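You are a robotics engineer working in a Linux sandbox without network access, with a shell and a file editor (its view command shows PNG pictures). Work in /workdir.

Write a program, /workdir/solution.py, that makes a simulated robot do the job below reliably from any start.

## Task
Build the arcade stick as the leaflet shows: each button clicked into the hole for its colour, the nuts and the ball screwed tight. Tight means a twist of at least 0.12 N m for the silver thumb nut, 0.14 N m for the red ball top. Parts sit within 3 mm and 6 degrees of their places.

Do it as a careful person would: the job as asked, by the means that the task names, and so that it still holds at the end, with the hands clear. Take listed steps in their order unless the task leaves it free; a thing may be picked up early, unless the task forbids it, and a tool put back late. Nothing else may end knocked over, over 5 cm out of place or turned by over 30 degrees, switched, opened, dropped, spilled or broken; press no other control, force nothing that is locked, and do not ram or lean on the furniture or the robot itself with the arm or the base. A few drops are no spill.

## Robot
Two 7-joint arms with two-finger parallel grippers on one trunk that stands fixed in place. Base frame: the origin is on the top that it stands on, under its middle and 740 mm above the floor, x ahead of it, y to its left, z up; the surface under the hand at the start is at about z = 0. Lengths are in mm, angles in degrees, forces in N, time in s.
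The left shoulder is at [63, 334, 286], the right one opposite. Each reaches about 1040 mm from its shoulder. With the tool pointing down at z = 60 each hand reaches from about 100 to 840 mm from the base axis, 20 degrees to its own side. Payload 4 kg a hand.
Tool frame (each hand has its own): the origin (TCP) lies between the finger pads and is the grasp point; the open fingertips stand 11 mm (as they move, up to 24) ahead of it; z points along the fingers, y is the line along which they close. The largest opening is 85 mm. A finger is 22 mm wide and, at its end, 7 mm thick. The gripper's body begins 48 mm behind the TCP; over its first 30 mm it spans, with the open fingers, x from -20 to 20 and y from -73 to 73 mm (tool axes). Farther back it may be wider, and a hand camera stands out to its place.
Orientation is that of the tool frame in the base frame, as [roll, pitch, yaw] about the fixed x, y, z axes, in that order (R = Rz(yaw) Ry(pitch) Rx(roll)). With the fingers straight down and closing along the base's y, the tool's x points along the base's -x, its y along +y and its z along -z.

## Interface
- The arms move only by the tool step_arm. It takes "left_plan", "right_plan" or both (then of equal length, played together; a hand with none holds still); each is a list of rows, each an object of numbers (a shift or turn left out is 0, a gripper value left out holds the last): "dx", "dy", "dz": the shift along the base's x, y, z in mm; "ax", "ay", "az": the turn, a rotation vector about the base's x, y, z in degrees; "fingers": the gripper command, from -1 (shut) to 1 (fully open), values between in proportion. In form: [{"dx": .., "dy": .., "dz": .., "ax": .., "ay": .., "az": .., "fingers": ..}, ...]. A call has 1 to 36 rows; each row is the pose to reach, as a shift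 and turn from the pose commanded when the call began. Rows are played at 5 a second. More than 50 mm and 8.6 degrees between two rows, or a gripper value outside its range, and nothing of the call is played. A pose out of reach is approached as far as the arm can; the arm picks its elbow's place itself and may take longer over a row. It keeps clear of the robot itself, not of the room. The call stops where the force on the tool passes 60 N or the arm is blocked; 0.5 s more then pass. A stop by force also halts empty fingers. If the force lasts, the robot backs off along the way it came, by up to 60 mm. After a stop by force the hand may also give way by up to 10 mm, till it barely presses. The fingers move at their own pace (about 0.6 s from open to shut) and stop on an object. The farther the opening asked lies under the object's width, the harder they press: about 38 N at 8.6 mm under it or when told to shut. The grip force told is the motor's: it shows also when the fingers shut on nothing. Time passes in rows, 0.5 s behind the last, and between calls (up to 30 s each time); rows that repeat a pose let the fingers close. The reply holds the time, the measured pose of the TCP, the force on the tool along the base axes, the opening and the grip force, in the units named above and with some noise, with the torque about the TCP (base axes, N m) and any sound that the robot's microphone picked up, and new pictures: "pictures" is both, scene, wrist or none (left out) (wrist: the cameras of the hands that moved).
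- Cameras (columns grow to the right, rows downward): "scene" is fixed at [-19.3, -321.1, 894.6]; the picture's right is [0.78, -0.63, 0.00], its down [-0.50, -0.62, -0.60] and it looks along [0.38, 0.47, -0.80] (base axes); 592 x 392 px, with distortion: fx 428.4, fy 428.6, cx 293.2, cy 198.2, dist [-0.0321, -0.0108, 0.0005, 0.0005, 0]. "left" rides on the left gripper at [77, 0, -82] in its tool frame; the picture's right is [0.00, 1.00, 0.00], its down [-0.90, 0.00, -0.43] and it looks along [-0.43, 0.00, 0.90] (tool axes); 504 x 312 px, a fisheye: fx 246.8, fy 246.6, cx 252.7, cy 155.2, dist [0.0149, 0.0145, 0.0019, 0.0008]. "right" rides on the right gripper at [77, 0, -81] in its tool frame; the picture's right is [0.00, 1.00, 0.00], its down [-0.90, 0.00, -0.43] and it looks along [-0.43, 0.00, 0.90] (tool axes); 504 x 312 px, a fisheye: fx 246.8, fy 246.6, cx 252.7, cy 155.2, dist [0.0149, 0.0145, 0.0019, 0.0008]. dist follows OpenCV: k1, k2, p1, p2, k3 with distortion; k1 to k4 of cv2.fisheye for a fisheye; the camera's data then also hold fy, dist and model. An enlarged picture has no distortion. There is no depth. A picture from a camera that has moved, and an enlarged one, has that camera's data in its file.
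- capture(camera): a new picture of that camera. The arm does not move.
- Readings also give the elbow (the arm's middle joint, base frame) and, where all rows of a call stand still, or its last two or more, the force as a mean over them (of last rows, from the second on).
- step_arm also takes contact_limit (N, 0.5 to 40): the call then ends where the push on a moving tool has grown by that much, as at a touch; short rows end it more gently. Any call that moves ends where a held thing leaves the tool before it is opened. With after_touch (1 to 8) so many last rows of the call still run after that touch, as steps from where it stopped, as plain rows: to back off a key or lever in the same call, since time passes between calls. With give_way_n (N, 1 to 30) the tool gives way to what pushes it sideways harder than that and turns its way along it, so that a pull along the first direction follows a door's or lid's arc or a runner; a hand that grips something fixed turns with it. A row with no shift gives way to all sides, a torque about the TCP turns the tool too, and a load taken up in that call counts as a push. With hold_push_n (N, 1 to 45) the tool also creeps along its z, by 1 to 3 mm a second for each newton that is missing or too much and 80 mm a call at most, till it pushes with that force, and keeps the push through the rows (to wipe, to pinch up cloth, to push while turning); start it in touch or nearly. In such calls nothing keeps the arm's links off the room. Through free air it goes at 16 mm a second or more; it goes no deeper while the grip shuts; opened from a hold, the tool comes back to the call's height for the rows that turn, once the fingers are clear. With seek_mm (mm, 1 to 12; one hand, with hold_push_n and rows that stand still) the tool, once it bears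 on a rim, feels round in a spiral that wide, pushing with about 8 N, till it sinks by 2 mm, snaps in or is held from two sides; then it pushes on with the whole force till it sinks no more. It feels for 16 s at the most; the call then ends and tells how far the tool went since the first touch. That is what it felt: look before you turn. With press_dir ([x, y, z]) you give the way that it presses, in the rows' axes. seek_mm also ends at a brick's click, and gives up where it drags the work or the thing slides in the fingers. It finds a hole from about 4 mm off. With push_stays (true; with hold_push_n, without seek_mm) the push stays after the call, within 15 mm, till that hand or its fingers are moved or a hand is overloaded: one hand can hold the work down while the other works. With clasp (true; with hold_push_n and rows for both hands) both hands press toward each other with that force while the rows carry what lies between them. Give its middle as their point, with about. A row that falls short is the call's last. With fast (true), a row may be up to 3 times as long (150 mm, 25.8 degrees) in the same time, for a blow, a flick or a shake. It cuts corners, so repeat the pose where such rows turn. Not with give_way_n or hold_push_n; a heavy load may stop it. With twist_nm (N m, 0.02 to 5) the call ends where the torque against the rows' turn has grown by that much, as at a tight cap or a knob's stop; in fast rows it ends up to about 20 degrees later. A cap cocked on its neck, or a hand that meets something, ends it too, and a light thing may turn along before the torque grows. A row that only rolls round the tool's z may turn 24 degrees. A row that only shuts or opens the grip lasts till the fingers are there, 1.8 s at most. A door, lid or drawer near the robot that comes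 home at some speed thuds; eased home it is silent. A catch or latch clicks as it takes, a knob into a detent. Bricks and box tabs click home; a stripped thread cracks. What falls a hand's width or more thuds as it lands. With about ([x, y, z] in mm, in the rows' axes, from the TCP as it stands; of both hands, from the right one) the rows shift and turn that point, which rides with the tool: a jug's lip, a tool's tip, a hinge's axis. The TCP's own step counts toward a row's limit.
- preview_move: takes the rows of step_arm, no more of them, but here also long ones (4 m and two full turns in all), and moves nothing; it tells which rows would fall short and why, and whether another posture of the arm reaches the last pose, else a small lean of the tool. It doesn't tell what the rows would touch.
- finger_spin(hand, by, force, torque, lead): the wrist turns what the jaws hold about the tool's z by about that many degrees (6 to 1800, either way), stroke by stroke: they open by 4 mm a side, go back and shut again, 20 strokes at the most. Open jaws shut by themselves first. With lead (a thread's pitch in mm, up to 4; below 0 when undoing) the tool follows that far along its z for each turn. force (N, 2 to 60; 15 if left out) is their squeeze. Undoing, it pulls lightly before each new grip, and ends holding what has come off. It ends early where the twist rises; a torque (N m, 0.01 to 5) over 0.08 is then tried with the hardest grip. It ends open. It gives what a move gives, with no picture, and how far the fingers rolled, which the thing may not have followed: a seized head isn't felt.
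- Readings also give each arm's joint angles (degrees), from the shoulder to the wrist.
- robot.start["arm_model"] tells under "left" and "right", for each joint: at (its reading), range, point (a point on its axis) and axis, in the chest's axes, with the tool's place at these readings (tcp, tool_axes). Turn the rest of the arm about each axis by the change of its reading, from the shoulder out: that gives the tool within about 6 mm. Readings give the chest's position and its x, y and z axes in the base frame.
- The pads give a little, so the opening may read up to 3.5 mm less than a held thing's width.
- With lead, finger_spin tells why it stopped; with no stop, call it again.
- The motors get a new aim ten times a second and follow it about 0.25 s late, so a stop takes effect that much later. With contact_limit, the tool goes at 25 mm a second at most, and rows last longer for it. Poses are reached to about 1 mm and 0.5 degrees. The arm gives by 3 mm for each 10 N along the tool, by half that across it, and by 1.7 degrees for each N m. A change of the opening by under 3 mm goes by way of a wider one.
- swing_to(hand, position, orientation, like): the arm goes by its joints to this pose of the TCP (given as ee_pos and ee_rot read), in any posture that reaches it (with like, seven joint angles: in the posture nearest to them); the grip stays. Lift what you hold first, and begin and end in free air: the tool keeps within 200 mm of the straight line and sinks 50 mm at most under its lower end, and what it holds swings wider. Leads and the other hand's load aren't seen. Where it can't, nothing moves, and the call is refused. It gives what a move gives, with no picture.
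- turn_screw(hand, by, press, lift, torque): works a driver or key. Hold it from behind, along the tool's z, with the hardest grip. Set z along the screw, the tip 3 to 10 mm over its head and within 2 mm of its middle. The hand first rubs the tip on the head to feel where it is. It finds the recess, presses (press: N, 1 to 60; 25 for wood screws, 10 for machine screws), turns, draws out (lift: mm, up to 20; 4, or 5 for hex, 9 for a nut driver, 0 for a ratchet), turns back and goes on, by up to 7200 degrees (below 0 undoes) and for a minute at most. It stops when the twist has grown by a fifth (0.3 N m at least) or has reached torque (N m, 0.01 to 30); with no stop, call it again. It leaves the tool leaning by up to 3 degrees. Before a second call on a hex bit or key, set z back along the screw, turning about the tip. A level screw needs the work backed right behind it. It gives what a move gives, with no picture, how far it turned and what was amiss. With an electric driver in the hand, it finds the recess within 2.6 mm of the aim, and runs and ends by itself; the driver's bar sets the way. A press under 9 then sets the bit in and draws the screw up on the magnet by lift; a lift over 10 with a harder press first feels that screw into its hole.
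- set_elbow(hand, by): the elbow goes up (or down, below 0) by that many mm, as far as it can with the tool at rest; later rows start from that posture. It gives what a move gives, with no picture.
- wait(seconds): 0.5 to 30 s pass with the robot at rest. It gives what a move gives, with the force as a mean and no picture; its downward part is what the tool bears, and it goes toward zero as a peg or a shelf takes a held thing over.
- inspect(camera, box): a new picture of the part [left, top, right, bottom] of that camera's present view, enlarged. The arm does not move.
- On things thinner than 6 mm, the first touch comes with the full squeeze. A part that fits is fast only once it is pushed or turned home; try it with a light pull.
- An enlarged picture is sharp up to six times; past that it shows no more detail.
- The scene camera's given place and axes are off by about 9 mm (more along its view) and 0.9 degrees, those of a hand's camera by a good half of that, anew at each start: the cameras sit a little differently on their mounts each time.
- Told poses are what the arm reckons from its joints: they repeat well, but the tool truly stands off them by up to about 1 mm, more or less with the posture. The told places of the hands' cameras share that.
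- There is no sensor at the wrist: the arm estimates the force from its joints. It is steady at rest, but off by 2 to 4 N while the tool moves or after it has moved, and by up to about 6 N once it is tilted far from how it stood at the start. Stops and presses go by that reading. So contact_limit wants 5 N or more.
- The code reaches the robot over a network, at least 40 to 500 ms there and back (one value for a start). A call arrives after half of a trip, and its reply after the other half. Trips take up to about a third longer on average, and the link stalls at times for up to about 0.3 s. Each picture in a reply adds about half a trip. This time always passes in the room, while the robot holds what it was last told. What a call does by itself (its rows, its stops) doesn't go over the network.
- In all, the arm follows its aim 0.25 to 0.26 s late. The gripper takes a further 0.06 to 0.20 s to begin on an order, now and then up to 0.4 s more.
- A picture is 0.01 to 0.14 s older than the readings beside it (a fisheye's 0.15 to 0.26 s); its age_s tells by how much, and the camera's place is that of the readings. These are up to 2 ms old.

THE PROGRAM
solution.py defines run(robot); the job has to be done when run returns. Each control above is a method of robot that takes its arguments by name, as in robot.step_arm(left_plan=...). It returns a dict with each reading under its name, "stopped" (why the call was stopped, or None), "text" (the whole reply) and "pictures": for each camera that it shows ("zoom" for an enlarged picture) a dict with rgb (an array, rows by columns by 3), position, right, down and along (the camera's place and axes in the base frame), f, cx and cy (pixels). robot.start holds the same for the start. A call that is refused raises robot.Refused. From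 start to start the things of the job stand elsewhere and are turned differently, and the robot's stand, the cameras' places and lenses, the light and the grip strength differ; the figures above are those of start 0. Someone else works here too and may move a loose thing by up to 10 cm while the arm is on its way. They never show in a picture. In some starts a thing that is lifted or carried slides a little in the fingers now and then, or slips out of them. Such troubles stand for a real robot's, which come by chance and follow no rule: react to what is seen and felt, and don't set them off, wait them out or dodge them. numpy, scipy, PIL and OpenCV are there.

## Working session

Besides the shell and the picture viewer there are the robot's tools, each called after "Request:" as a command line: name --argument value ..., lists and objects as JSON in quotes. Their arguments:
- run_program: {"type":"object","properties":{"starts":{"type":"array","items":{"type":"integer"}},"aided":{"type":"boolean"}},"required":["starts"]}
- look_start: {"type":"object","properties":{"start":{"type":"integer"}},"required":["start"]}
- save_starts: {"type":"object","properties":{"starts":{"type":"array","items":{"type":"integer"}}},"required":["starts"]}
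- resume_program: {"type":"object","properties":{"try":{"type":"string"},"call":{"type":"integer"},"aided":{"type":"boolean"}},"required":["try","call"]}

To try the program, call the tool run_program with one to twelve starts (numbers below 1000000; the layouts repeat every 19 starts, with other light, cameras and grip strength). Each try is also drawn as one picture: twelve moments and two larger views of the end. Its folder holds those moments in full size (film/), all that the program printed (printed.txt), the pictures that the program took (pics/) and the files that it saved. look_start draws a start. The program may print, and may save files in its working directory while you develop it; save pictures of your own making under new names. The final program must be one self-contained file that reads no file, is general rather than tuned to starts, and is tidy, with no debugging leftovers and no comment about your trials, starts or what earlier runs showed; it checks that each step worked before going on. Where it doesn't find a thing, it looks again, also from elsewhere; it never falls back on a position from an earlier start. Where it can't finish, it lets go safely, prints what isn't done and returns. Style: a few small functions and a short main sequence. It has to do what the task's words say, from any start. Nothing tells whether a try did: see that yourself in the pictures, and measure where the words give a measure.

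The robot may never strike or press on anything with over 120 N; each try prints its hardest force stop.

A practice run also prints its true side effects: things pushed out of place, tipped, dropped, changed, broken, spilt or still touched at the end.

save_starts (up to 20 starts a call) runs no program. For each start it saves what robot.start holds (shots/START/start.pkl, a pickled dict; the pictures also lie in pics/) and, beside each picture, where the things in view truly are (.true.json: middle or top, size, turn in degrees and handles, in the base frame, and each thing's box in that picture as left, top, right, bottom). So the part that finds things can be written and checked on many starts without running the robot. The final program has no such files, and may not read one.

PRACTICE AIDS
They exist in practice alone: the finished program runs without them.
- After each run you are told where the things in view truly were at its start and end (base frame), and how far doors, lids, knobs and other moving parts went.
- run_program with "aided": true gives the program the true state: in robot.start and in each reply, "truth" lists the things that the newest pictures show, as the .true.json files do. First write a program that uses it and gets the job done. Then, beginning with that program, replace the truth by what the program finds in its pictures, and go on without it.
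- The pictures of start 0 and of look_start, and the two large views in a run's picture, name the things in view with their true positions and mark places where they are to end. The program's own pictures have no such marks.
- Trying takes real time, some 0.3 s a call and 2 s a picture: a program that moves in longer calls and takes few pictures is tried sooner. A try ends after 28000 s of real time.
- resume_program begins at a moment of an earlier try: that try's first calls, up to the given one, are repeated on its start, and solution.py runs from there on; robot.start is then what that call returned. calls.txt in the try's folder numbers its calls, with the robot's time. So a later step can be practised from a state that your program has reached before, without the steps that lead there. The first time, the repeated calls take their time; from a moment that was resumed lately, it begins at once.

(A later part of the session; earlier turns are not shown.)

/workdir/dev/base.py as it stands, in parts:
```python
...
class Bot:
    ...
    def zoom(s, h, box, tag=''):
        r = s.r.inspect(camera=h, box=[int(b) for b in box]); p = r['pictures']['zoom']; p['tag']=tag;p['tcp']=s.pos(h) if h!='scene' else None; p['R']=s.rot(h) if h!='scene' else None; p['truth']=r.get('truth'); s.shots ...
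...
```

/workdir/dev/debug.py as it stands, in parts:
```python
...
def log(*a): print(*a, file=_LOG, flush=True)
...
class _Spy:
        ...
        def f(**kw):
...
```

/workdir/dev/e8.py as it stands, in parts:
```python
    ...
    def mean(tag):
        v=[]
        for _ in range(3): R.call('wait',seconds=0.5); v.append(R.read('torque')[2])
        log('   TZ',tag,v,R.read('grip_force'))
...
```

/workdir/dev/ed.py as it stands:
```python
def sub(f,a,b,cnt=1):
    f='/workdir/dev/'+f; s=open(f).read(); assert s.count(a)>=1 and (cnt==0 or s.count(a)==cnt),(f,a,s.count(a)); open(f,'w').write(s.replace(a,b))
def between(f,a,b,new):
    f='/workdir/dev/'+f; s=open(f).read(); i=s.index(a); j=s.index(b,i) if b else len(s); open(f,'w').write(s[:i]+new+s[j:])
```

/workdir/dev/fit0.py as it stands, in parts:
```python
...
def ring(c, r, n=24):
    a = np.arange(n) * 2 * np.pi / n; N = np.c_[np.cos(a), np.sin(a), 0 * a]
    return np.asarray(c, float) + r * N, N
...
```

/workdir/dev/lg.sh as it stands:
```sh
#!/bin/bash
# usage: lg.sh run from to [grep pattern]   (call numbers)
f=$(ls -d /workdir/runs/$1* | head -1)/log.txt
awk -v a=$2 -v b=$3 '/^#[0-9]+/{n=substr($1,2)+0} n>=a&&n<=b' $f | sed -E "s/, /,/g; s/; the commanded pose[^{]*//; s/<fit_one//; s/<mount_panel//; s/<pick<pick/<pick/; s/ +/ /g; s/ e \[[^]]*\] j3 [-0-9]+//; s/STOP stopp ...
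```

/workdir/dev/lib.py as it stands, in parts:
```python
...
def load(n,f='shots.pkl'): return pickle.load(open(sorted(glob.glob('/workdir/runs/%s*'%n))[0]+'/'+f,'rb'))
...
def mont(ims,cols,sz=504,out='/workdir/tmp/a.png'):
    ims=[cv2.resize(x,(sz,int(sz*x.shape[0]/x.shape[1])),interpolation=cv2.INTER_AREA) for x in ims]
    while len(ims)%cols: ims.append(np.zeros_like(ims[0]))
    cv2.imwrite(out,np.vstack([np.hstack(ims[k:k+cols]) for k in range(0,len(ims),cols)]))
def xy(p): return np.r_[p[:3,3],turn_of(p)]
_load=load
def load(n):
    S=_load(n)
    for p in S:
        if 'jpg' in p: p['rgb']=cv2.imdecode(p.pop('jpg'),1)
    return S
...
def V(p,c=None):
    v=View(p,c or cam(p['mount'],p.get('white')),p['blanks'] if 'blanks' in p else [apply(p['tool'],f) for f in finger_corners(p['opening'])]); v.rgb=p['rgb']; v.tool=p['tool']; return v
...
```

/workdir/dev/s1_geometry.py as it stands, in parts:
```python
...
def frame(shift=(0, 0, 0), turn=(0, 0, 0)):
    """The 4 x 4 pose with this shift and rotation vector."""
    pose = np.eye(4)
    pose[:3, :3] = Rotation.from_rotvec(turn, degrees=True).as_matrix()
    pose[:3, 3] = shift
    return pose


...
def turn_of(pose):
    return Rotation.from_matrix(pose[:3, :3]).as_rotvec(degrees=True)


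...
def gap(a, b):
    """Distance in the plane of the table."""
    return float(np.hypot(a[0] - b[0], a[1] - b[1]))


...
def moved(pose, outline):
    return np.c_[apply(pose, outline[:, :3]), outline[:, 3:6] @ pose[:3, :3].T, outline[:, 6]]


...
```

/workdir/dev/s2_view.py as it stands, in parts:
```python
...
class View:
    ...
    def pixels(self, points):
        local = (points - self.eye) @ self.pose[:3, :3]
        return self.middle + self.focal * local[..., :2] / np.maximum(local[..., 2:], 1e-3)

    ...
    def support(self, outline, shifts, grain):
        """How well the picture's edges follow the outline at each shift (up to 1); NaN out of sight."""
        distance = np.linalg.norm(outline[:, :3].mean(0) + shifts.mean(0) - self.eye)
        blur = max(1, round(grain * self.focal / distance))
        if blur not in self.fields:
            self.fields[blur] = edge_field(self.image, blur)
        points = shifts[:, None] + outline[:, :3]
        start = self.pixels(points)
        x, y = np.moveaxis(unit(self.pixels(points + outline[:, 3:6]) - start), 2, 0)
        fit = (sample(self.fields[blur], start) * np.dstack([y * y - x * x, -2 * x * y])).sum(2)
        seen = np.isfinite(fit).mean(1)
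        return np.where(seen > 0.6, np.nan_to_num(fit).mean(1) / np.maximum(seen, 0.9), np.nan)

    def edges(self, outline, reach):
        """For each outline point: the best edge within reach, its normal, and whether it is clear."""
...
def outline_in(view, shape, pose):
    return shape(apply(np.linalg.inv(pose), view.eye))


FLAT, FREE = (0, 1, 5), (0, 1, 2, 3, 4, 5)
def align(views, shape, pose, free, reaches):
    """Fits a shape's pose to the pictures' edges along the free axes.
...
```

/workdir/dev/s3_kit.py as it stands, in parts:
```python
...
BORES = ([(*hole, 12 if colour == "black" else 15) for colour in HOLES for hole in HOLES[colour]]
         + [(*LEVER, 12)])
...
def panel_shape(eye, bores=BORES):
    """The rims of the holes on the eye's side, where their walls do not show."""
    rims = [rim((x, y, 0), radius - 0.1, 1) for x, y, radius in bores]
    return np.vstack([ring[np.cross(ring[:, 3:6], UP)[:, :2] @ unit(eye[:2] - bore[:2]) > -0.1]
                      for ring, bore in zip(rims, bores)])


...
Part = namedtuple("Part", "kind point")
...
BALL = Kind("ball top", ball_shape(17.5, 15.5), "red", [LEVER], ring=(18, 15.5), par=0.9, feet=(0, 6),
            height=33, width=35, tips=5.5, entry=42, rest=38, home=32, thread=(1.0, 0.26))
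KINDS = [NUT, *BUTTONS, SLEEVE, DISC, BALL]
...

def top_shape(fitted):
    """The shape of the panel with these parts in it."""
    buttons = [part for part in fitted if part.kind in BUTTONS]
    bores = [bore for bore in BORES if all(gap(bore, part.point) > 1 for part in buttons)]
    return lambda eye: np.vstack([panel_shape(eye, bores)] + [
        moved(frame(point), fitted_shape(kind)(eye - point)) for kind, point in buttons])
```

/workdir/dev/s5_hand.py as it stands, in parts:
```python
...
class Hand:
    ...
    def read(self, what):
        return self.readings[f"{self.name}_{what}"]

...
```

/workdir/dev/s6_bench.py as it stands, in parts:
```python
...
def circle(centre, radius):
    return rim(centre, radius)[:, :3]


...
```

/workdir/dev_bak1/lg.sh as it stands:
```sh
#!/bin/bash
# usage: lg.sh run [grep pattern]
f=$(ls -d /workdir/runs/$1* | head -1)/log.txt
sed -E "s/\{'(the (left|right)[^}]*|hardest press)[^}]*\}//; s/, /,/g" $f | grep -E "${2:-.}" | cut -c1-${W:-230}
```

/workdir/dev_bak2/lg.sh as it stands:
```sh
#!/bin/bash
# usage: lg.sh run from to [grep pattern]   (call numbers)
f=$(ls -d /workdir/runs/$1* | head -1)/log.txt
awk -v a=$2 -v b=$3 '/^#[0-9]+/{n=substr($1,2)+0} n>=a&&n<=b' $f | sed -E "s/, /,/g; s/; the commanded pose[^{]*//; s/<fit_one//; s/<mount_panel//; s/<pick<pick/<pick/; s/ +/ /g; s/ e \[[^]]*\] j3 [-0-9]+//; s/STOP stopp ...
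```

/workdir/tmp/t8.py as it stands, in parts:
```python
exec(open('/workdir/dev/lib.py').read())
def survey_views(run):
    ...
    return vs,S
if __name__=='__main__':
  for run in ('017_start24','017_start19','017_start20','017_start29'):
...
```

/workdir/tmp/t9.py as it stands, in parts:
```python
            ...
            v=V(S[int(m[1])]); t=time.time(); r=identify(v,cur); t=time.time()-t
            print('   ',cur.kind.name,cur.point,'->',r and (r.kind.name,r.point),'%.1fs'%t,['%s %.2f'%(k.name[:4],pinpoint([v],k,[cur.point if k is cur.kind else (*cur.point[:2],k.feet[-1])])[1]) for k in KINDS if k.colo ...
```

```bash
cd /workdir; for s in 38 39 41 44 46 47 53 42; do echo -n "$s: "; grep "align check_panel" runs/021_start$s/log.txt | grep -o " q[0-9.]*" | tr -d 'q\n' | cut -c1-200; echo; done; grep -B1 "align check_panel" runs/021_start41/log.txt | grep -o "shot [0-9]*" | tr '\n' ' '
```

```text
38:  0.98 1.00 0.89 0.88 0.79 0.72 0.76 0.67 0.76 0.66 0.72 0.63 0.62 0.55 0.64 0.59 0.65 0.57 0.65

39:  1.00 1.00 0.90 0.82 0.77 0.82 0.74 0.74 0.69 0.61 0.70 0.69 0.72 0.70 0.63 0.57 0.63 0.50 0.62 0.52 0.62

41:  0.92 0.99 0.89 0.82 0.78 0.68 0.73 0.68 0.66 0.58 0.66 0.55 0.67 0.57 0.66 0.60 0.59 0.64 0.60 0.65 0.58 0.64 0.61 0.61 0.49 0.64 0.54 0.66 0.51 0.65 0.51 0.66 0.52 0.65 0.53 0.65

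44:  0.98 0.88 0.84 0.78 0.74 0.68 0.64 0.70 0.62 0.62 0.64 0.59 0.66 0.52 0.67 0.56 0.66 0.65 0.51 0.67 0.52 0.67 0.53 0.67 0.51 0.67 0.48 0.66 0.51 0.66

46:  0.95 0.95 0.87 0.80 0.69 0.68 0.64 0.64 0.61 0.59 0.66 0.58 0.65 0.57 0.65 0.63 0.61 0.58 0.65 0.59 0.64 0.58 0.64 0.50 0.65 0.53 0.65 0.50 0.65 0.52 0.65 0.49 0.64 0.50 0.64

47:  0.99 1.00 0.89 0.83 0.79 0.74 0.73 0.72 0.69 0.65 0.69 0.66 0.67 0.63 0.46 0.66 0.54 0.67 0.49

53:  0.99 0.95 0.88 0.83 0.79 0.79 0.70 0.73 0.69 0.63 0.64 0.63 0.66 0.62 0.63 0.53

42:  1.00 0.98 0.87 0.82 0.76 0.70 0.68 0.66 0.67 0.62 0.65 0.62 0.67 0.46 0.62 0.61 0.60

shot 22 shot 29 shot 33 shot 37 shot 57 shot 61 shot 65 shot 69 shot 73 shot 77 shot 80 shot 83 shot 88 shot 92 shot 95 shot 98 shot 103 shot 109 shot 115 shot 118 shot 121 shot 128 shot 131 shot 134 
```

```bash
cd /workdir; cat > tmp/t11.py <<'E'
exec(open('/workdir/dev/lib.py').read())
KN={k.name:k for k in KINDS}
def checks(run):
    S=load(run); CK=_load(run,'ck.pkl'); out=[]
    for i,p in enumerate(S):
        if p['tag'].startswith('check_panel<') and any(n<p['call'] for n in CK):
            c=CK[max(n for n in CK if n<p['call'])]
            out.append((i,p,c['case'],[Part(KN[n],q) for n,q in c['fitted']]))
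    return out
if __name__=='__main__':
    ims=[]
    for run,idx in (('021_start41',(9,10,11)),('021_start39',(11,13,14))):
        C=checks(run)
        for j in idx:
            i,p,case,fitted=C[j]; v=V(p); sh=top_shape(fitted); pose,q=align([v],sh,case,FLAT,(3,2,1,1)); print(i,len(fitted),q,xy(np.linalg.inv(case)@pose))
            im=np.ascontiguousarray(v.rgb[:,:,::-1]); o=moved(pose,outline_in(v,sh,pose)); f,n,cl,seen=v.edges(o,1); u=v.pixels(o[:,:3]); e=np.abs(((u-f)*n).sum(1))
            for a,c,s,d in zip(u,cl,seen,e):
                if s: cv2.circle(im,(int(a[0]),int(a[1])),1,(0,255,0) if c and d<1.2 else (255,0,255),-1)
            ims.append(im)
    mont(ims,3,500)
E
python3 tmp/t11.py
```

```text
80 8 0.5735294117647058 [-0.28  0.39  0.    0.    0.    0.  ]
83 8 0.5716034271725826 [-0.02  0.68  0.    0.    0.    0.05]
88 8 0.6043613707165109 [ 1.02 -0.58  0.    0.    0.   -0.18]
73 11 0.7190889370932755 [-0.16  1.96  0.    0.    0.   -0.09]
85 13 0.6267361111111112 [0.49 0.71 0.   0.   0.   0.1 ]
91 14 0.571619812583668 [-0.36  0.05  0.    0.    0.   -0.18]
```

View /workdir/tmp/a.png

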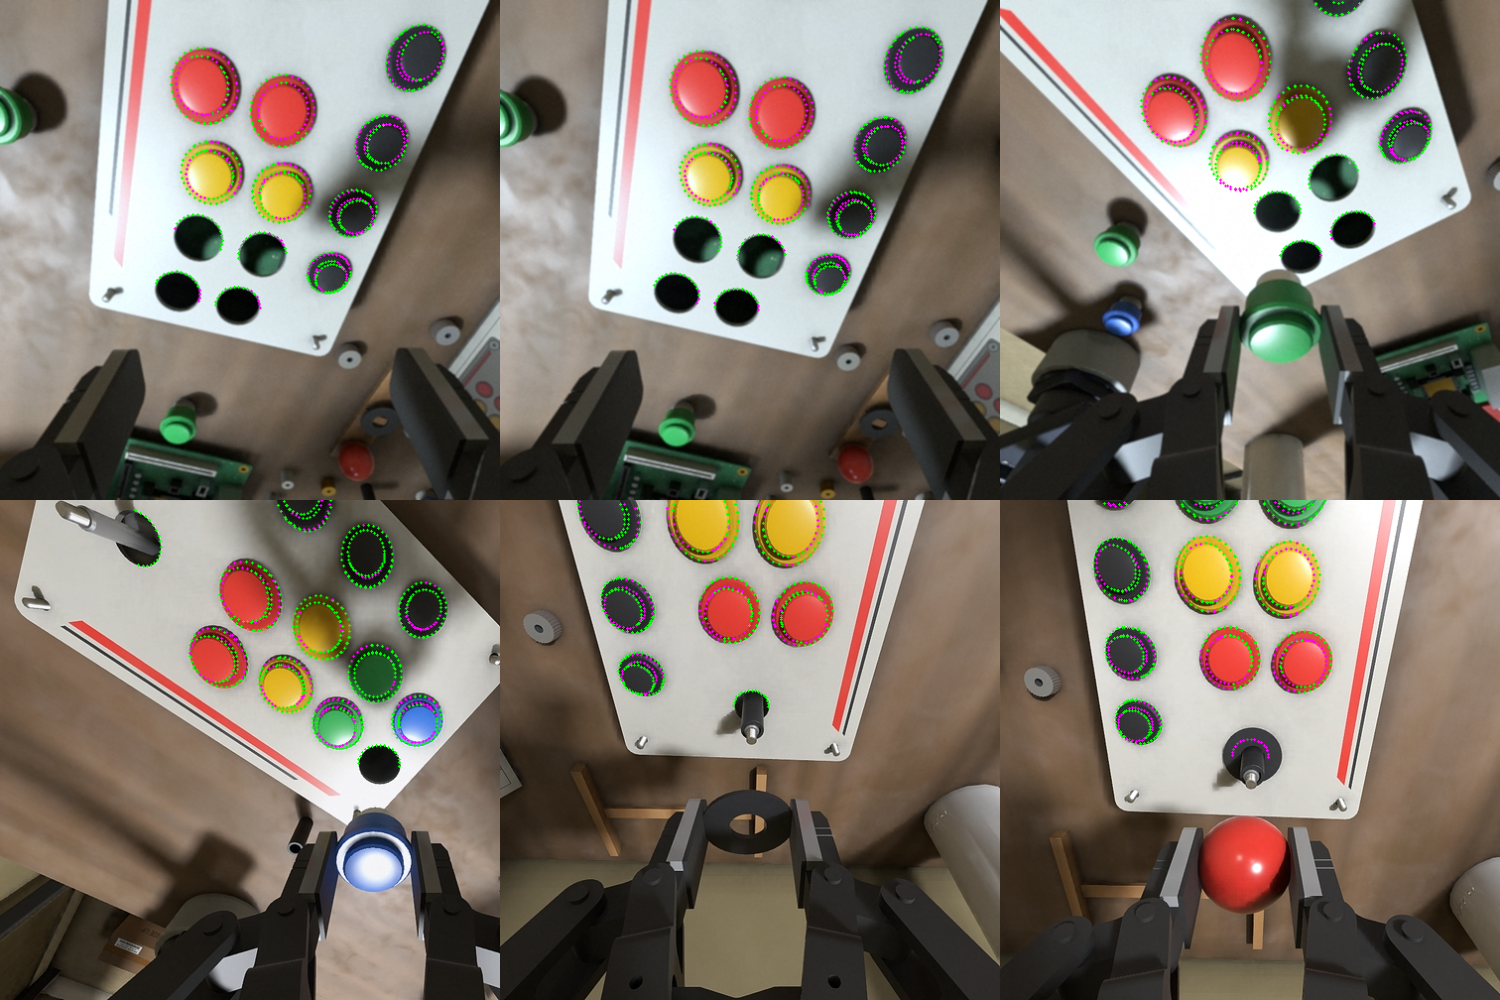

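```bash
cd /workdir; python3 - <<'E'
exec(open('/workdir/dev/ed.py').read())
between('s3_kit.py','def top_shape',None,'''def top_shape(fitted):
    """The shape of the panel with these parts in it: a part that covers a hole shows as a wider one."""
    bores = [(x, y, max([radius] + [kind.ring[0] for kind, seat in fitted if gap(seat, (x, y)) < 1 and kind is not BALL]))
             for x, y, radius in BORES]
    return lambda eye: panel_shape(eye, bores)
''')
sub('s2_view.py','''        distance = np.linalg.norm(outline[:, :3].mean(0) + shifts''','''        if len(shifts) > 400:
            return np.concatenate([self.support(outline, some, grain) for some in np.array_split(shifts, 2)])
        distance = np.linalg.norm(outline[:, :3].mean(0) + shifts''')
E
cat > tmp/t12.py <<'E'
__name__='x'; exec(open('/workdir/tmp/t11.py').read())
for s in (38,39,41,44,46):
    print(s,end=' ')
    for i,p,case,fitted in checks('021_start%d'%s):
        pose,q=align([V(p)],top_shape(fitted),case,FLAT,(3,2,1,1)); c=[t for t in p['truth'] if 'panel' in t['name']]
        print('%d:%.2f(%.1f,%.1f)'%(len(fitted),q,*(pose[:2,3]-(c[0]['centre'][:2] if c else np.nan))),end=' ')
    print()
E
python3 tmp/t12.py; for s in 38 39 40 41 42 44 45 46 47 48 51 53; do echo == $s; W=130 dev/lg.sh 021_start$s 0 2000 'SETBACK|thud|left the tool' | grep -v "case is not" | uniq -c; done
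```

```text
38 0:1.00(-0.7,0.1) 1:1.00(-0.6,0.3) 2:0.99(-0.7,-0.1) 3:0.91(-0.6,0.2) 4:0.92(-0.2,-0.0) 5:0.95(-0.5,-0.3) 6:0.87(-0.4,0.5) 7:0.81(-0.3,-0.6) 8:0.78(-0.4,-0.4) 9:0.77(-0.5,-0.5) 10:0.79(-0.4,0.4) 11:0.81(-0.5,0.3) 12:0.83(-0.9,-0.8) 12:0.80(-0.7,-0.6) 12:0.83(-0.6,-0.4) 
39 0:1.00(1.7,-0.1) 1:1.00(1.3,0.6) 2:1.00(1.2,0.4) 3:0.99(1.2,0.6) 4:0.97(1.5,0.9) 5:0.94(-0.9,1.1) 6:0.85(-0.9,0.6) 7:0.90(-1.0,1.0) 8:0.82(-0.9,0.6) 9:0.80(-1.2,0.6) 10:0.70(0.2,0.5) 11:0.76(2.1,0.3) 12:0.78(0.6,0.9) 13:0.79(1.1,0.2) 14:0.67(1.1,0.5) 14:0.66(1.1,0.5) 14:0.67(1.2,0.6) 
41 0:0.99(1.0,0.7) 1:1.00(0.2,0.4) 2:1.00(0.2,0.8) 3:0.98(-0.0,0.3) 4:0.94(0.3,1.0) 5:0.81(0.2,1.0) 6:0.77(-0.1,0.5) 7:0.86(-1.0,0.4) 8:0.79(-0.4,0.4) 8:0.79(-0.8,0.3) 8:0.79(-0.5,0.1) 8:0.50(0.2,0.0) 9:0.72(-0.9,0.8) 9:0.74(-1.0,1.0) 9:0.74(-1.1,0.8) 9:0.74(-0.8,1.1) 10:0.75(0.1,2.1) 11:0.69(-1.2,1.3) 11:0.70(-1.2,1.7) 11:0.71(-1.3,1.6) 11:0.71(-1.5,1.4) 11:0.69(-1.4,1.6) 11:0.69(-1.2,1.4) 
44 0:0.88(0.1,1.7) 1:0.94(-0.2,0.9) 2:0.94(0.2,1.2) 3:0.95(0.1,1.2) 4:0.82(-0.2,1.2) 5:0.87(-0.4,0.6) 6:0.92(-0.3,0.7) 7:0.75(-0.3,0.5) 8:0.72(1.0,1.2) 9:0.69(-0.1,0.6) 10:0.69(0.3,1.5) 10:0.66(-0.7,1.2) 10:0.67(0.1,1.5) 10:0.73(0.0,1.4) 11:0.72(-0.5,1.5) 11:0.69(-0.8,1.3) 11:0.71(-0.5,1.6) 11:0.69(-0.5,1.0) 11:0.70(-0.6,1.4) 11:0.70(-0.5,1.4) 
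46 0:0.95(-1.1,0.4) 1:0.98(-0.8,0.4) 2:0.98(-0.7,0.6) 3:0.93(-0.1,-0.7) 4:0.90(-0.1,-0.7) 5:0.84(-0.4,-0.7) 6:0.76(0.4,-0.7) 7:0.80(0.3,-0.1) 8:0.72(0.5,-0.3) 8:0.73(0.3,-0.2) 8:0.72(0.3,-0.1) 8:0.73(0.1,-0.1) 9:0.77(0.5,-0.6) 10:0.62(0.2,-0.9) 10:0.72(0.2,-1.1) 10:0.73(0.4,-0.7) 10:0.69(0.0,-0.5) 10:0.67(0.0,-0.1) 10:0.69(0.0,-0.4) 10:0.69(0.2,-0.5) 10:0.71(-0.2,-0.3) 10:0.69(0.1,-0.4) 
== 38
      6 !! SETBACK confirm<pick the black button is not where it was
      1 !! SETBACK confirm<pick the yellow button is not where it was
      2 !! SETBACK fetch<fit<go no yellow button is to be seen within reach
== 39
== 40
      1 !! SETBACK fit<go the thumb nut is not in its place
== 41
      1 !! SETBACK confirm<pick the black button is not where it was
== 42
      1 !! SETBACK confirm<pick the green button is not where it was
      1 !! SETBACK confirm<pick the sleeve is not where it was
== 44
      1 !! SETBACK find_level<pick the sleeve is not where it was
      1 !! SETBACK confirm<pick the sleeve is not where it was
      1 !! SETBACK find_level<pick the sleeve is not where it was
== 45
      1 !! SETBACK fit<go the thumb nut is not in its place
== 46
      1 !! SETBACK confirm<pick the black button is not where it was
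      1 !! SETBACK fetch<fit<go no sleeve is to be seen within reach
      2 !! SETBACK find_level<pick the sleeve is not where it was
== 47
== 48
      2 !! SETBACK swing<travel<approach no way for the right arm: it found no way there; nothing moved
== 51
== 53
```

```bash
cd /workdir; cat > tmp/t13.py <<'E'
__name__='x'; exec(open('/workdir/tmp/t11.py').read())
ims=[]
for run,idx in (('021_start41',(11,20)),('021_start39',(14,)),('021_start44',(12,))):
    C=checks(run)
    for j in idx:
        i,p,case,fitted=C[j]; v=V(p); sh=top_shape(fitted); pose,q=align([v],sh,case,FLAT,(3,2,1,1)); print(i,len(fitted),q,xy(np.linalg.inv(case)@pose),v.rgb.shape)
        im=cv2.resize(np.ascontiguousarray(v.rgb[:,:,::-1]),None,fx=2,fy=2,interpolation=cv2.INTER_CUBIC); o=moved(pose,outline_in(v,sh,pose)); f,n,cl,seen=v.edges(o,1); u=v.pixels(o[:,:3]); e=np.abs(((u-f)*n).sum(1))
        for a,c,s,d in zip(u,cl,seen,e):
            if s: cv2.circle(im,(int(2*a[0]+1),int(2*a[1]+1)),1,(0,255,0) if c and d<1.2 else (255,0,255),-1)
        ims.append(im)
mont(ims,2,760)
E
python3 tmp/t13.py
```

```text
88 8 0.5 [ 0.81  0.58  0.    0.    0.   -1.18] (504, 504, 3)
128 11 0.7062937062937062 [-0.   -0.53  0.    0.    0.   -0.15] (504, 504, 3)
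91 14 0.6666666666666666 [-0.17 -0.15  0.    0.    0.   -0.01] (504, 504, 3)
75 10 0.6739130434782609 [-0.73  0.2   0.    0.    0.   -0.06] (504, 504, 3)
```

View /workdir/tmp/a.png

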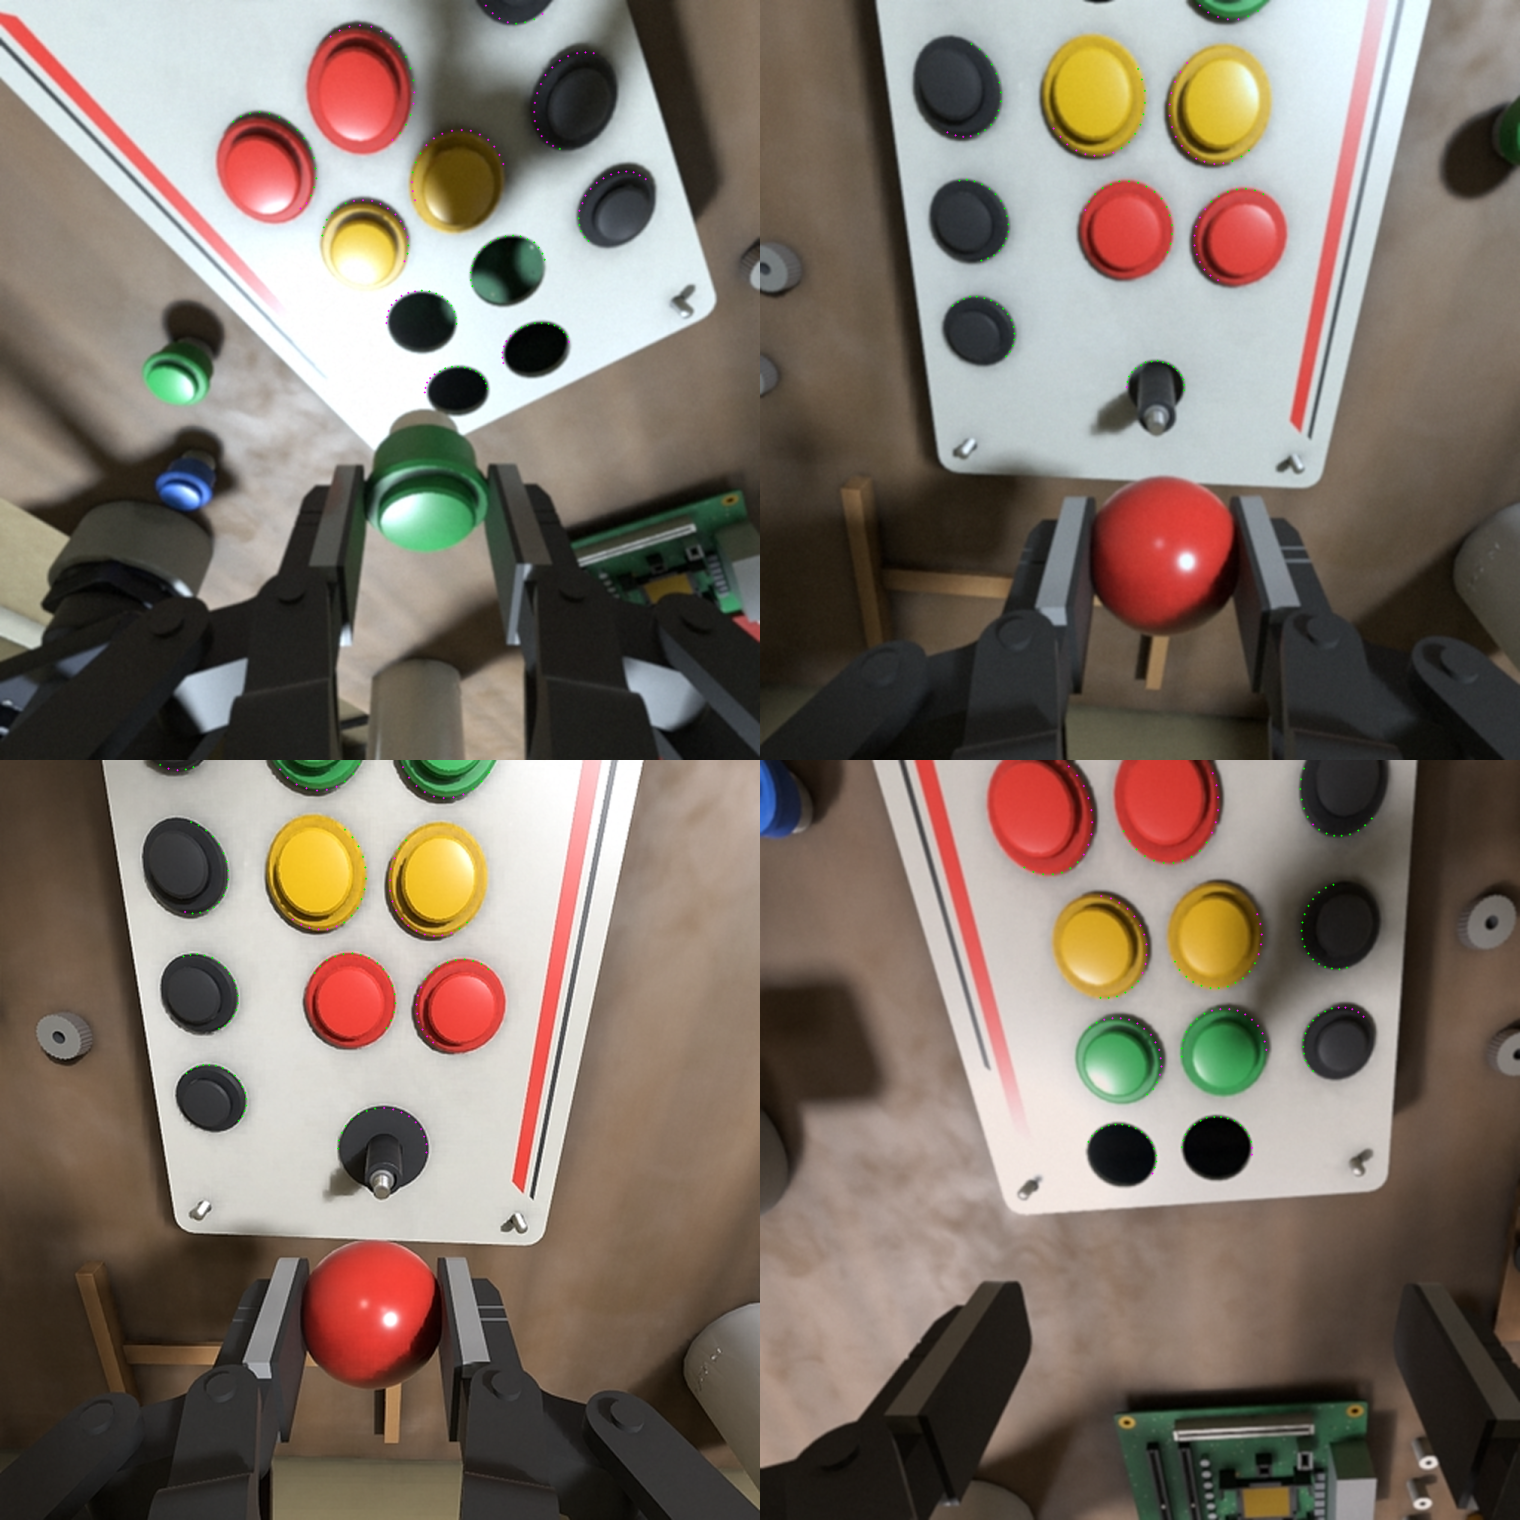

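```bash
cd /workdir; cat > tmp/t12.py <<'E'
__name__='x'; exec(open('/workdir/tmp/t11.py').read())
def edge(n,hx=125,hy=85): return np.vstack([moved(frame((0,0,0),(0,0,yaw)),np.array([[t,-half,0,1,0,0,-1] for t in np.linspace(10-run,run-10,int(run/n))])) for yaw,run,half in ((0,hx,hy),(90,hy,hx),(180,hx,hy),(270,hy,hx))])
R={}
for s in (38,39,41,44,46):
    C=checks('021_start%d'%s)
    for i,p,case,fitted in C:
        v=V(p); c=[t for t in p['truth'] if 'panel' in t['name']]
        if not c: continue
        t=top_shape(fitted); empty=[b for b in BORES if all(gap(b,f.point)>1 for f in fitted)]
        for name,sh in (('rims',t),('edges',lambda e:edge(2)),('both',lambda e:np.vstack([t(e),edge(2)])),('holes+edges',lambda e:np.vstack([panel_shape(e,empty),edge(2)]) if empty else edge(2))):
            pose,q=align([v],sh,case,FLAT,(3,2,1,1)); R.setdefault(name,[]).append((s,len(fitted),q,*(pose[:2,3]-c[0]['centre'][:2]),turn_of(pose)[2]))
for name,r in R.items():
    r=np.array(r); print(name)
    for s in (38,39,41,44,46):
        a=r[r[:,0]==s]; print('  ',s,'q min %.2f mean %.2f'%(a[:,2].min(),a[:,2].mean()),'mean',a[:,3:5].mean(0),'sd',a[:,3:].std(0))
E
python3 tmp/t12.py
```

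```text
rims
   38 q min 0.77 mean 0.87 mean [-0.54 -0.12] sd [0.17 0.4  0.1 ]
   39 q min 0.66 mean 0.84 mean [0.55 0.58] sd [1.07 0.28 0.06]
   41 q min 0.50 mean 0.79 mean [-0.54  0.9 ] sd [0.69 0.55 0.27]
   44 q min 0.66 mean 0.77 mean [-0.2   1.18] sd [0.41 0.34 0.17]
   46 q min 0.62 mean 0.77 mean [ 0.01 -0.35] sd [0.41 0.42 0.12]
edges
   38 q min 0.95 mean 0.99 mean [-0.33  0.  ] sd [0.17 0.47 0.11]
   39 q min 0.98 mean 1.00 mean [0.71 0.61] sd [1.05 0.23 0.07]
   41 q min 1.00 mean 1.00 mean [-0.53  0.96] sd [0.68 0.35 0.13]
   44 q min 0.74 mean 0.94 mean [-0.03  1.36] sd [0.53 0.66 0.21]
   46 q min 0.92 mean 0.99 mean [ 0.18 -0.25] sd [0.42 0.55 0.09]
both
   38 q min 0.84 mean 0.92 mean [-0.43 -0.09] sd [0.16 0.39 0.1 ]
   39 q min 0.80 mean 0.90 mean [0.63 0.59] sd [1.05 0.25 0.06]
   41 q min 0.75 mean 0.87 mean [-0.57  0.88] sd [0.67 0.47 0.13]
   44 q min 0.72 mean 0.83 mean [-0.13  1.2 ] sd [0.44 0.34 0.16]
   46 q min 0.78 mean 0.86 mean [ 0.12 -0.33] sd [0.43 0.43 0.09]
holes+edges
   38 q min 0.97 mean 0.99 mean [-0.38 -0.07] sd [0.17 0.39 0.1 ]
   39 q min 0.98 mean 0.99 mean [0.67 0.56] sd [1.04 0.26 0.07]
   41 q min 0.93 mean 0.98 mean [-0.55  0.73] sd [0.65 0.4  0.12]
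   44 q min 0.81 mean 0.93 mean [-0.06  1.15] sd [0.5  0.44 0.17]
   46 q min 0.95 mean 0.98 mean [ 0.15 -0.4 ] sd [0.43 0.43 0.09]
```

```bash
cd /workdir; for s in 38 42 44 46 41; do echo == $s; grep -B7 "SETBACK \(confirm\|find_level\)" runs/021_start$s/log.txt | grep -E "shot|pinpoint|SETBACK" | sed -E 's/ +/ /g; s/pinpoint //; s/(identify<confirm|find_level<pick) //' | cut -c1-70 | awk '{printf "%s | ", $0} /SETBACK/{print ""}' | cut -c1-330; grep STOCK runs/021_start$s/log.txt | head -1 | cut -c1-400; done
```

```text
== 38
#103 shot 31 confirm<pick<pick |  colour_of pinpoint<identify COLOUR wood |  thumb nut [238.37 -5.59 0. ] s0.00 |  colour_of pinpoint<identify COLOUR wood |  black button [236. 2.35 0. ] s0.00 |  sleeve [244.3 -5.21 6. ] s0.23 |  dust disc [230.98 1.64 14. ] s0.25 | !! SETBACK confirm<pick<pick the black button is not where it w
 thumb nut [394.53 399.3 0. ] s0.00 |  colour_of pinpoint<identify COLOUR wood |  black button [393.04 399.49 0. ] s0.00 |  colour_of pinpoint<identify COLOUR wood |  sleeve [380.48 387.01 6. ] s0.00 |  colour_of pinpoint<identify COLOUR wood |  dust disc [392.96 392.99 14. ] s0.00 | !! SETBACK confirm<pick<pick the black button
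#157 shot 43 confirm<pick<pick |  thumb nut [352.47 403.35 0. ] s0.11 |  black button [350.1 403.29 0. ] s0.10 |  colour_of pinpoint<identify COLOUR wood |  sleeve [345.31 387.55 6. ] s0.00 |  dust disc [353.28 390.58 14. ] s-0.02 | !! SETBACK confirm<pick<pick the black button is not where it was | 
#224 shot 63 confirm<pick<pick |  thumb nut [ 148.59 -102.1 0. ] s0.48 |  colour_of pinpoint<identify COLOUR yellow |  black button [159.61 -91.68 0. ] s0.00 |  sleeve [154.44 -95.98 6. ] s0.13 |  colour_of pinpoint<identify COLOUR yellow |  dust disc [ 153.48 -102.43 14. ] s0.00 | !! SETBACK confirm<pick<pick the black button i
#240 shot 67 confirm<pick<pick |  thumb nut [ 148.69 -102.85 0. ] s0.45 |  colour_of pinpoint<identify COLOUR yellow |  black button [161.78 -97.05 0. ] s0.00 |  sleeve [ 150.15 -103.97 6. ] s0.15 |  colour_of pinpoint<identify COLOUR yellow |  dust disc [150.18 -97.36 14. ] s0.00 | !! SETBACK confirm<pick<pick the black button 
#255 shot 71 confirm<pick<pick |  thumb nut [ 148.96 -102.58 0. ] s0.60 |  colour_of pinpoint<identify COLOUR yellow |  black button [158.81 -97.47 0. ] s0.00 |  sleeve [164.81 -97.03 6. ] s0.45 |  colour_of pinpoint<identify COLOUR yellow |  dust disc [152.49 -96.73 14. ] s0.00 | !! SETBACK confirm<pick<pick the black button is
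#344 shot 87 confirm<pick<pick |  yellow button [179.1 -72.61 0. ] s0.20 | !! SETBACK confirm<pick<pick the yellow button is not where it was | 
    STOCK 19 thu(419,137,0) thu(444,255,0) thu(488,393,0) thu(437,65,0) bla(465,126,0) bla(240,-5,0) bla(384,395,0) bla(345,395,0) red(105,-22,0) red(342,-23,0) yel(519,-184,0) yel(180,-77,0) gre(410,0,0) gre(363,-100,0) blu(111,78,0) blu(281,-35,0) sle(246,-98,0) dus(464,-70,14) bal(464,-122,6)
== 42
#299 shot 63 confirm<pick<pick |  colour_of pinpoint<identify COLOUR grey |  green button [376.5 -47.5 0. ] s0.00 | !! SETBACK confirm<pick<pick the green button is not where it was | 
#389 shot 81 confirm<pick<pick |  thumb nut [329.19 -16.02 0. ] s0.17 |  black button [330.14 -13.27 0. ] s0.13 |  colour_of pinpoint<identify COLOUR yellow |  sleeve [326.1 -15.42 0. ] s0.00 |  dust disc [334.77 -16.11 14. ] s0.18 | !! SETBACK confirm<pick<pick the sleeve is not where it was | 
    STOCK 19 thu(515,188,0) thu(510,263,0) thu(191,5,0) thu(456,252,0) bla(468,116,0) bla(459,203,0) bla(134,167,0) bla(438,54,0) red(368,-110,0) red(252,-50,0) yel(597,-113,0) yel(120,-17,0) gre(111,36,0) gre(375,-47,0) blu(309,-115,0) blu(446,-14,0) sle(326,-16,0) dus(512,-38,14) bal(444,-74,0)
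== 44
#391 shot 82 view_from<views_round<find_level | #394 shot 83 view_from<views_round<find_level |  sleeve [ 474.67 -162.37 6. ] s0.00 | !! SETBACK find_level<pick<pick the sleeve is not where it was | 
 thumb nut [ 469.73 -159.9 0. ] s0.00 |  colour_of pinpoint<identify COLOUR wood |  black button [ 479.09 -154.99 0. ] s0.00 |  colour_of pinpoint<identify COLOUR wood |  sleeve [ 474.9 -161.71 6. ] s0.00 |  colour_of pinpoint<identify COLOUR wood |  dust disc [ 467.35 -157.53 14. ] s0.00 | !! SETBACK confirm<pick<pick the sleev
#423 shot 93 view_from<views_round<find_level | #426 shot 94 view_from<views_round<find_level |  sleeve [ 474.63 -162.56 6. ] s0.00 | !! SETBACK find_level<pick<pick the sleeve is not where it was | 
    STOCK 18 thu(450,59,0) thu(405,71,0) thu(398,194,0) thu(426,15,0) bla(398,-26,0) bla(440,137,0) bla(464,233,0) bla(126,93,0) red(336,-82,0) red(116,-71,0) yel(524,-214,0) yel(81,27,0) gre(348,-164,0) gre(200,-136,0) blu(404,-79,0) sle(473,-161,6) dus(461,-97,14) bal(420,-160,0)
== 46
 thumb nut [360.78 353.71 0. ] s0.00 |  colour_of pinpoint<identify COLOUR wood |  black button [362.27 348.6 0. ] s0.00 |  colour_of pinpoint<identify COLOUR wood |  sleeve [354.37 344.36 6. ] s0.00 |  colour_of pinpoint<identify COLOUR wood |  dust disc [351.15 352.39 14. ] s0.00 | !! SETBACK confirm<pick<pick the black button
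#484 shot 117 view_from<views_round<find_level | #486 shot 118 view_from<views_round<find_level |  sleeve [517.01 -89.6 6. ] s0.00 | !! SETBACK find_level<pick<pick the sleeve is not where it was | 
#495 shot 122 view_from<views_round<find_level | #497 shot 123 view_from<views_round<find_level |  sleeve [ 471.86 -168.11 0. ] s0.30 | !! SETBACK find_level<pick<pick the sleeve is not where it was | 
    STOCK 18 thu(515,206,0) thu(449,200,0) thu(512,257,0) thu(606,-124,0) bla(479,96,0) bla(441,12,0) bla(357,345,0) bla(179,246,0) red(150,99,0) red(45,-83,0) yel(323,-25,0) yel(251,-88,0) gre(378,-19,0) gre(113,-10,0) blu(450,-40,0) blu(182,-64,0) dus(506,-43,14) bal(405,-110,0)
== 41
 thumb nut [354.2 355.29 0. ] s0.00 |  colour_of pinpoint<identify COLOUR wood |  black button [355.04 351.58 0. ] s0.00 |  colour_of pinpoint<identify COLOUR wood |  sleeve [358.2 348.65 6. ] s0.00 |  colour_of pinpoint<identify COLOUR wood |  dust disc [344.27 353.21 14. ] s0.00 | !! SETBACK confirm<pick<pick the black button 
    STOCK 19 thu(503,258,0) thu(519,56,0) thu(452,5,0) thu(482,203,0) bla(506,152,0) bla(153,107,0) bla(458,95,0) bla(350,347,0) red(392,-115,0) red(270,-83,0) yel(441,-61,0) yel(153,-130,0) gre(360,-29,0) gre(329,-112,0) blu(104,47,0) blu(635,-158,0) sle(561,-166,0) dus(513,-52,14) bal(510,-103,6)
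```

```bash
cd /workdir; ls runs/021_start42/pics | sed -n '1,3p;60,70p' | tr '\n' ' '; for s in 38 39 40 41 42 44 45 46 47 48 51 53; do echo -n "$s: "; grep "search_near is_seated" runs/021_start$s/log.txt | grep -o " s[0-9.]*$" | tr -d 's\n'; echo; done; grep -B2 "not in its place" runs/021_start4[05]/log.txt | cut -c1-120
```

```text
000_left.json 000_left.png 000_right.json 096_zoom.png 101_zoom.json 101_zoom.png 110_zoom.json 110_zoom.png 111_zoom.json 111_zoom.png 124_zoom.json 124_zoom.png 128_zoom.json 128_zoom.png 38:  0.89 0.91 0.92 0.93 0.92 0.94 0.92 0.92 0.92 0.93 0.72 0.87
39:  0.91 0.90 0.92 0.91 0.92 0.93 0.93 0.95 0.92 0.91 0.91 0.93 0.71 0.78
40:  0.49 0.83 0.83 0.76 0.85 0.82 0.82 0.77
41:  0.89 0.90 0.90 0.92 0.91 0.92 0.94 0.94 0.91 0.92 0.67
42:  0.90 0.90 0.92 0.92 0.92 0.93 0.95 0.94 0.91 0.93 0.92 0.93 0.20
44:  0.90 0.91 0.91 0.91 0.92 0.94 0.94 0.92 0.92 0.91 0.92
45:  0.82 0.82 0.23 0.83 0.84 0.82 0.83 0.86
46:  0.91 0.91 0.92 0.90 0.95 0.91 0.94 0.92 0.91 0.92
47:  0.89 0.90 0.91 0.92 0.93 0.92 0.95 0.93 0.92 0.94 0.92 0.94 0.77
48:  0.82 0.88 0.82 0.82 0.81 0.76
51:  0.80 0.83 0.81 0.83 0.82 0.76
53:  0.92 0.91 0.93 0.90 0.93 0.92 0.94 0.93 0.92 0.90 0.92 0.93 0.75 0.76
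runs/021_start40/log.txt-#100 shot 30 is_seated<fit<go
runs/021_start40/log.txt-    search_near is_seated<fit [116.9  226.01  54.     2.8 ] s0.49
runs/021_start40/log.txt:!! SETBACK fit<go the thumb nut is not in its place
--
runs/021_start45/log.txt-#136 shot 38 is_seated<fit<go
runs/021_start45/log.txt-    search_near is_seated<fit [346.89 -24.7   52.    -0.27] s0.23
runs/021_start45/log.txt:!! SETBACK fit<go the thumb nut is not in its place
```

```bash
cd /workdir; cat > tmp/t14.py <<'E'
exec(open('/workdir/dev/lib.py').read())
def im(p): return np.ascontiguousarray(p['rgb'][::-1,::-1,::-1])
A=load('021_start40');B=load('021_start45');C=load('021_start44')
f=sorted(glob.glob('/workdir/runs/021_start42/pics/*zoom.png'),key=lambda s:int(s.split('/')[-1].split('_')[0]))
print(len(f))
import re
n=[int(m) for m in re.findall(r'shot (\d+) is_seated',open('/workdir/runs/021_start42/log.txt').read())]
ims=[im(A[30]),im(B[37]),im(B[38]),im(C[82]),im(C[88])]+[cv2.imread(f[i])[::-1,::-1] for i in (63,81,n[-1])]
mont(ims,4,380)
E
python3 tmp/t14.py; W=170 dev/lg.sh 021_start45 124 137; W=170 dev/lg.sh 021_start42 425 450
```

```text
101
#124 rise<pick r t 274.4 [459.7,42.1,170.0] [-179.8,11.9,163.0] F [1.1,2.7,-0.8] w 19.8 40.6 j7 106 
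#125 swing<travel<approach r t 276.2 [343.2,-19.0,170.5] [179.9,12.1,151.9] F [1.5,3.0,-1.8] w 19.8 40.7 j7 85 
#127 shot 36 check_load<insert<fit
 align check_load<insert [347.94 -20.94 143.52 -28.08] q0.49 d[0.2 0.47]
#128 shot 37 check_panel<insert<fit
 align check_panel<insert [237.72 48.31 52. -0.27] q1.00 d[ 0.58 -1.79 -0.04]
#129 descend<lower<insert r t 280.0 [344.2,-20.7,97.6] [180.0,12.1,152.0] F [0.3,1.7,0.7] w 19.8 41.0 j7 81 
#130 lower<insert<fit r t 282.0 [344.2,-21.7,87.4] [180.0,12.1,152.0] F [-0.6,1.2,2.3] w 19.8 40.7 j7 80 STOP touch
#131 press<lower<insert r t 299.5 [343.7,-27.9,81.7] [179.7,11.3,149.9] F [1.8,3.9,8.9] w 19.4 40.8 j7 78 {'the right tool went since the first touch': [-0.3,-5.6,-1.2]}
 lower insert<fit thumb nut True off [-0.41 -6.97 -1.79]
#132 grip<release<insert r t 301.1 [343.7,-27.8,81.6] [179.9,11.3,150.0] F [1.0,3.8,0.2] w 25.1 0.0 j7 78 
#133 rise<fit<go r t 302.2 [342.8,-29.2,93.4] [179.8,11.2,150.0] F [1.8,1.9,0.4] w 25.1 0.0 j7 79 
#134 rise<fit<go r t 303.4 [343.0,-29.2,170.1] [-179.9,11.2,150.0] F [1.1,1.6,-0.4] w 25.1 0.1 j7 84 
#135 grip<rise<fit r t 304.7 [342.0,-29.3,169.6] [-179.9,11.2,150.1] F [1.5,2.1,-1.3] w 85.1 0.1 j7 83 
#136 shot 38 is_seated<fit<go
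 search_near is_seated<fit [346.89 -24.7 52. -0.27] s0.23
!! SETBACK fit<go the thumb nut is not in its place
#137 grip<release<free_hands r t 305.6 [342.0,-29.3,169.6] [-179.9,11.2,150.1] F [1.6,1.7,-1.1] w 85.1 0.1 j7 83 
#425 rise<put_down<free_hands r t 977.3 [165.1,139.7,56.3] [179.9,0.0,122.6] F [0.4,-0.7,-1.5] w 28.0 0.1 j7 44 
#426 rise<put_down<free_hands r t 979.1 [165.3,139.6,170.2] [-179.9,-0.1,122.7] F [-1.7,1.2,-0.6] w 28.0 0.1 j7 45 
#427 grip<rise<put_down r t 980.8 [165.4,139.6,169.6] [-179.8,-0.1,122.6] F [0.1,1.7,-2.1] w 85.1 0.1 j7 45 
#428 grip<release<free_hands r t 982.1 [165.4,139.6,169.6] [-179.8,-0.1,122.6] F [0.1,1.8,-1.9] w 85.1 0.1 j7 45 
#429 swing<travel<approach r t 988.7 [314.8,222.5,169.5] [180.0,-0.1,-144.8] F [-0.4,0.2,-0.8] w 85.1 0.0 j7 150 
#431 shot 92 check_panel<visit<fit
 align check_panel<visit [322.75 142.74 52. -89.8 ] q0.61 d[-0.07 -0.05 -0.07]
#432 shot 93 is_seated<fit<go
 search_near is_seated<fit [314.47 221.22 52. -89.8 ] s0.20
== PICK sleeve [165. 140. 0.] right 2
#433 swing<travel<view_from r t 996.8 [165.3,140.4,171.0] [179.9,0.2,137.5] F [-1.0,0.2,-1.5] w 85.1 0.1 j7 60 
#434 shot 94 view_from<views_round<find_level
#435 swing<travel<view_from r t 1005.0 [164.8,140.2,170.8] [-179.8,0.2,17.4] F [-0.4,-0.3,-0.6] w 85.1 0.1 j7 -59 
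#436 shot 95 view_from<views_round<find_level
 pinpoint find_level<pick sleeve [166.11 139. 0. ] s1.09
 choose_grip pick<pick LEAN
#437 swing<travel<approach r t 1007.8 [171.1,140.5,169.7] [-179.9,12.0,17.0] F [-1.4,0.8,-1.9] w 85.1 0.0 j7 -49 
#439 descend<pick r t 1012.8 [170.6,140.8,87.3] [180.0,12.1,17.5] F [0.6,-0.5,-0.5] w 28.8 0.0 j7 -47 
#440 shot 96 confirm<pick
 colour_of pinpoint<identify COLOUR wood
 pinpoint identify<confirm thumb nut [164.43 141.39 0. ] s0.00
 pinpoint identify<confirm black button [173.64 149.37 0. ] s0.09
 pinpoint identify<confirm sleeve [165.98 138.91 0. ] s1.11
 pinpoint identify<confirm dust disc [158.21 134.99 14. ] s0.02
#441 descend<pick r t 1015.6 [170.5,140.2,72.7] [180.0,12.1,17.4] F [-0.7,0.4,0.2] w 28.8 0.1 j7 -46 
#442 descend<pick r t 1018.1 [170.7,140.6,45.0] [180.0,12.0,17.4] F [0.5,0.8,-0.1] w 28.8 0.1 j7 -46 
#443 grip<pick r t 1019.9 [170.7,140.6,45.0] [180.0,12.0,17.4] F [-0.5,0.8,-0.9] w 13.6 42.0 j7 -46 
#444 rise<pick r t 1021.5 [170.4,140.4,60.4] [180.0,12.0,17.5] F [-0.3,0.7,-0.4] w 13.6 41.5 j7 -46 
#445 rise<pick r t 1023.5 [170.4,140.0,170.8] [180.0,12.0,17.4] F [1.3,-0.1,0.1] w 13.6 41.6 j7 -49 
#446 swing<travel<approach r t 1026.8 [318.6,225.0,170.2] [-179.9,12.1,35.0] F [-1.1,0.9,-0.7] w 13.6 41.8 j7 -27 
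#448 shot 97 check_load<insert<fit
 align check_load<insert [ 314.4 221.31 125.21 -0. -0. -145.02] q0.61 d[0.47 0.69]
#449 shot 98 check_panel<insert<fit
 align check_panel<insert [323.16 143.04 52. -89.74] q0.60 d[-0.29 0.42 0.06]
#450 swing<travel<view_from r t 1031.7 [322.8,142.3,302.2] [179.8,0.0,11.0] F [0.2,-0.2,0.2] w 13.6 41.5 j7 -50 
```

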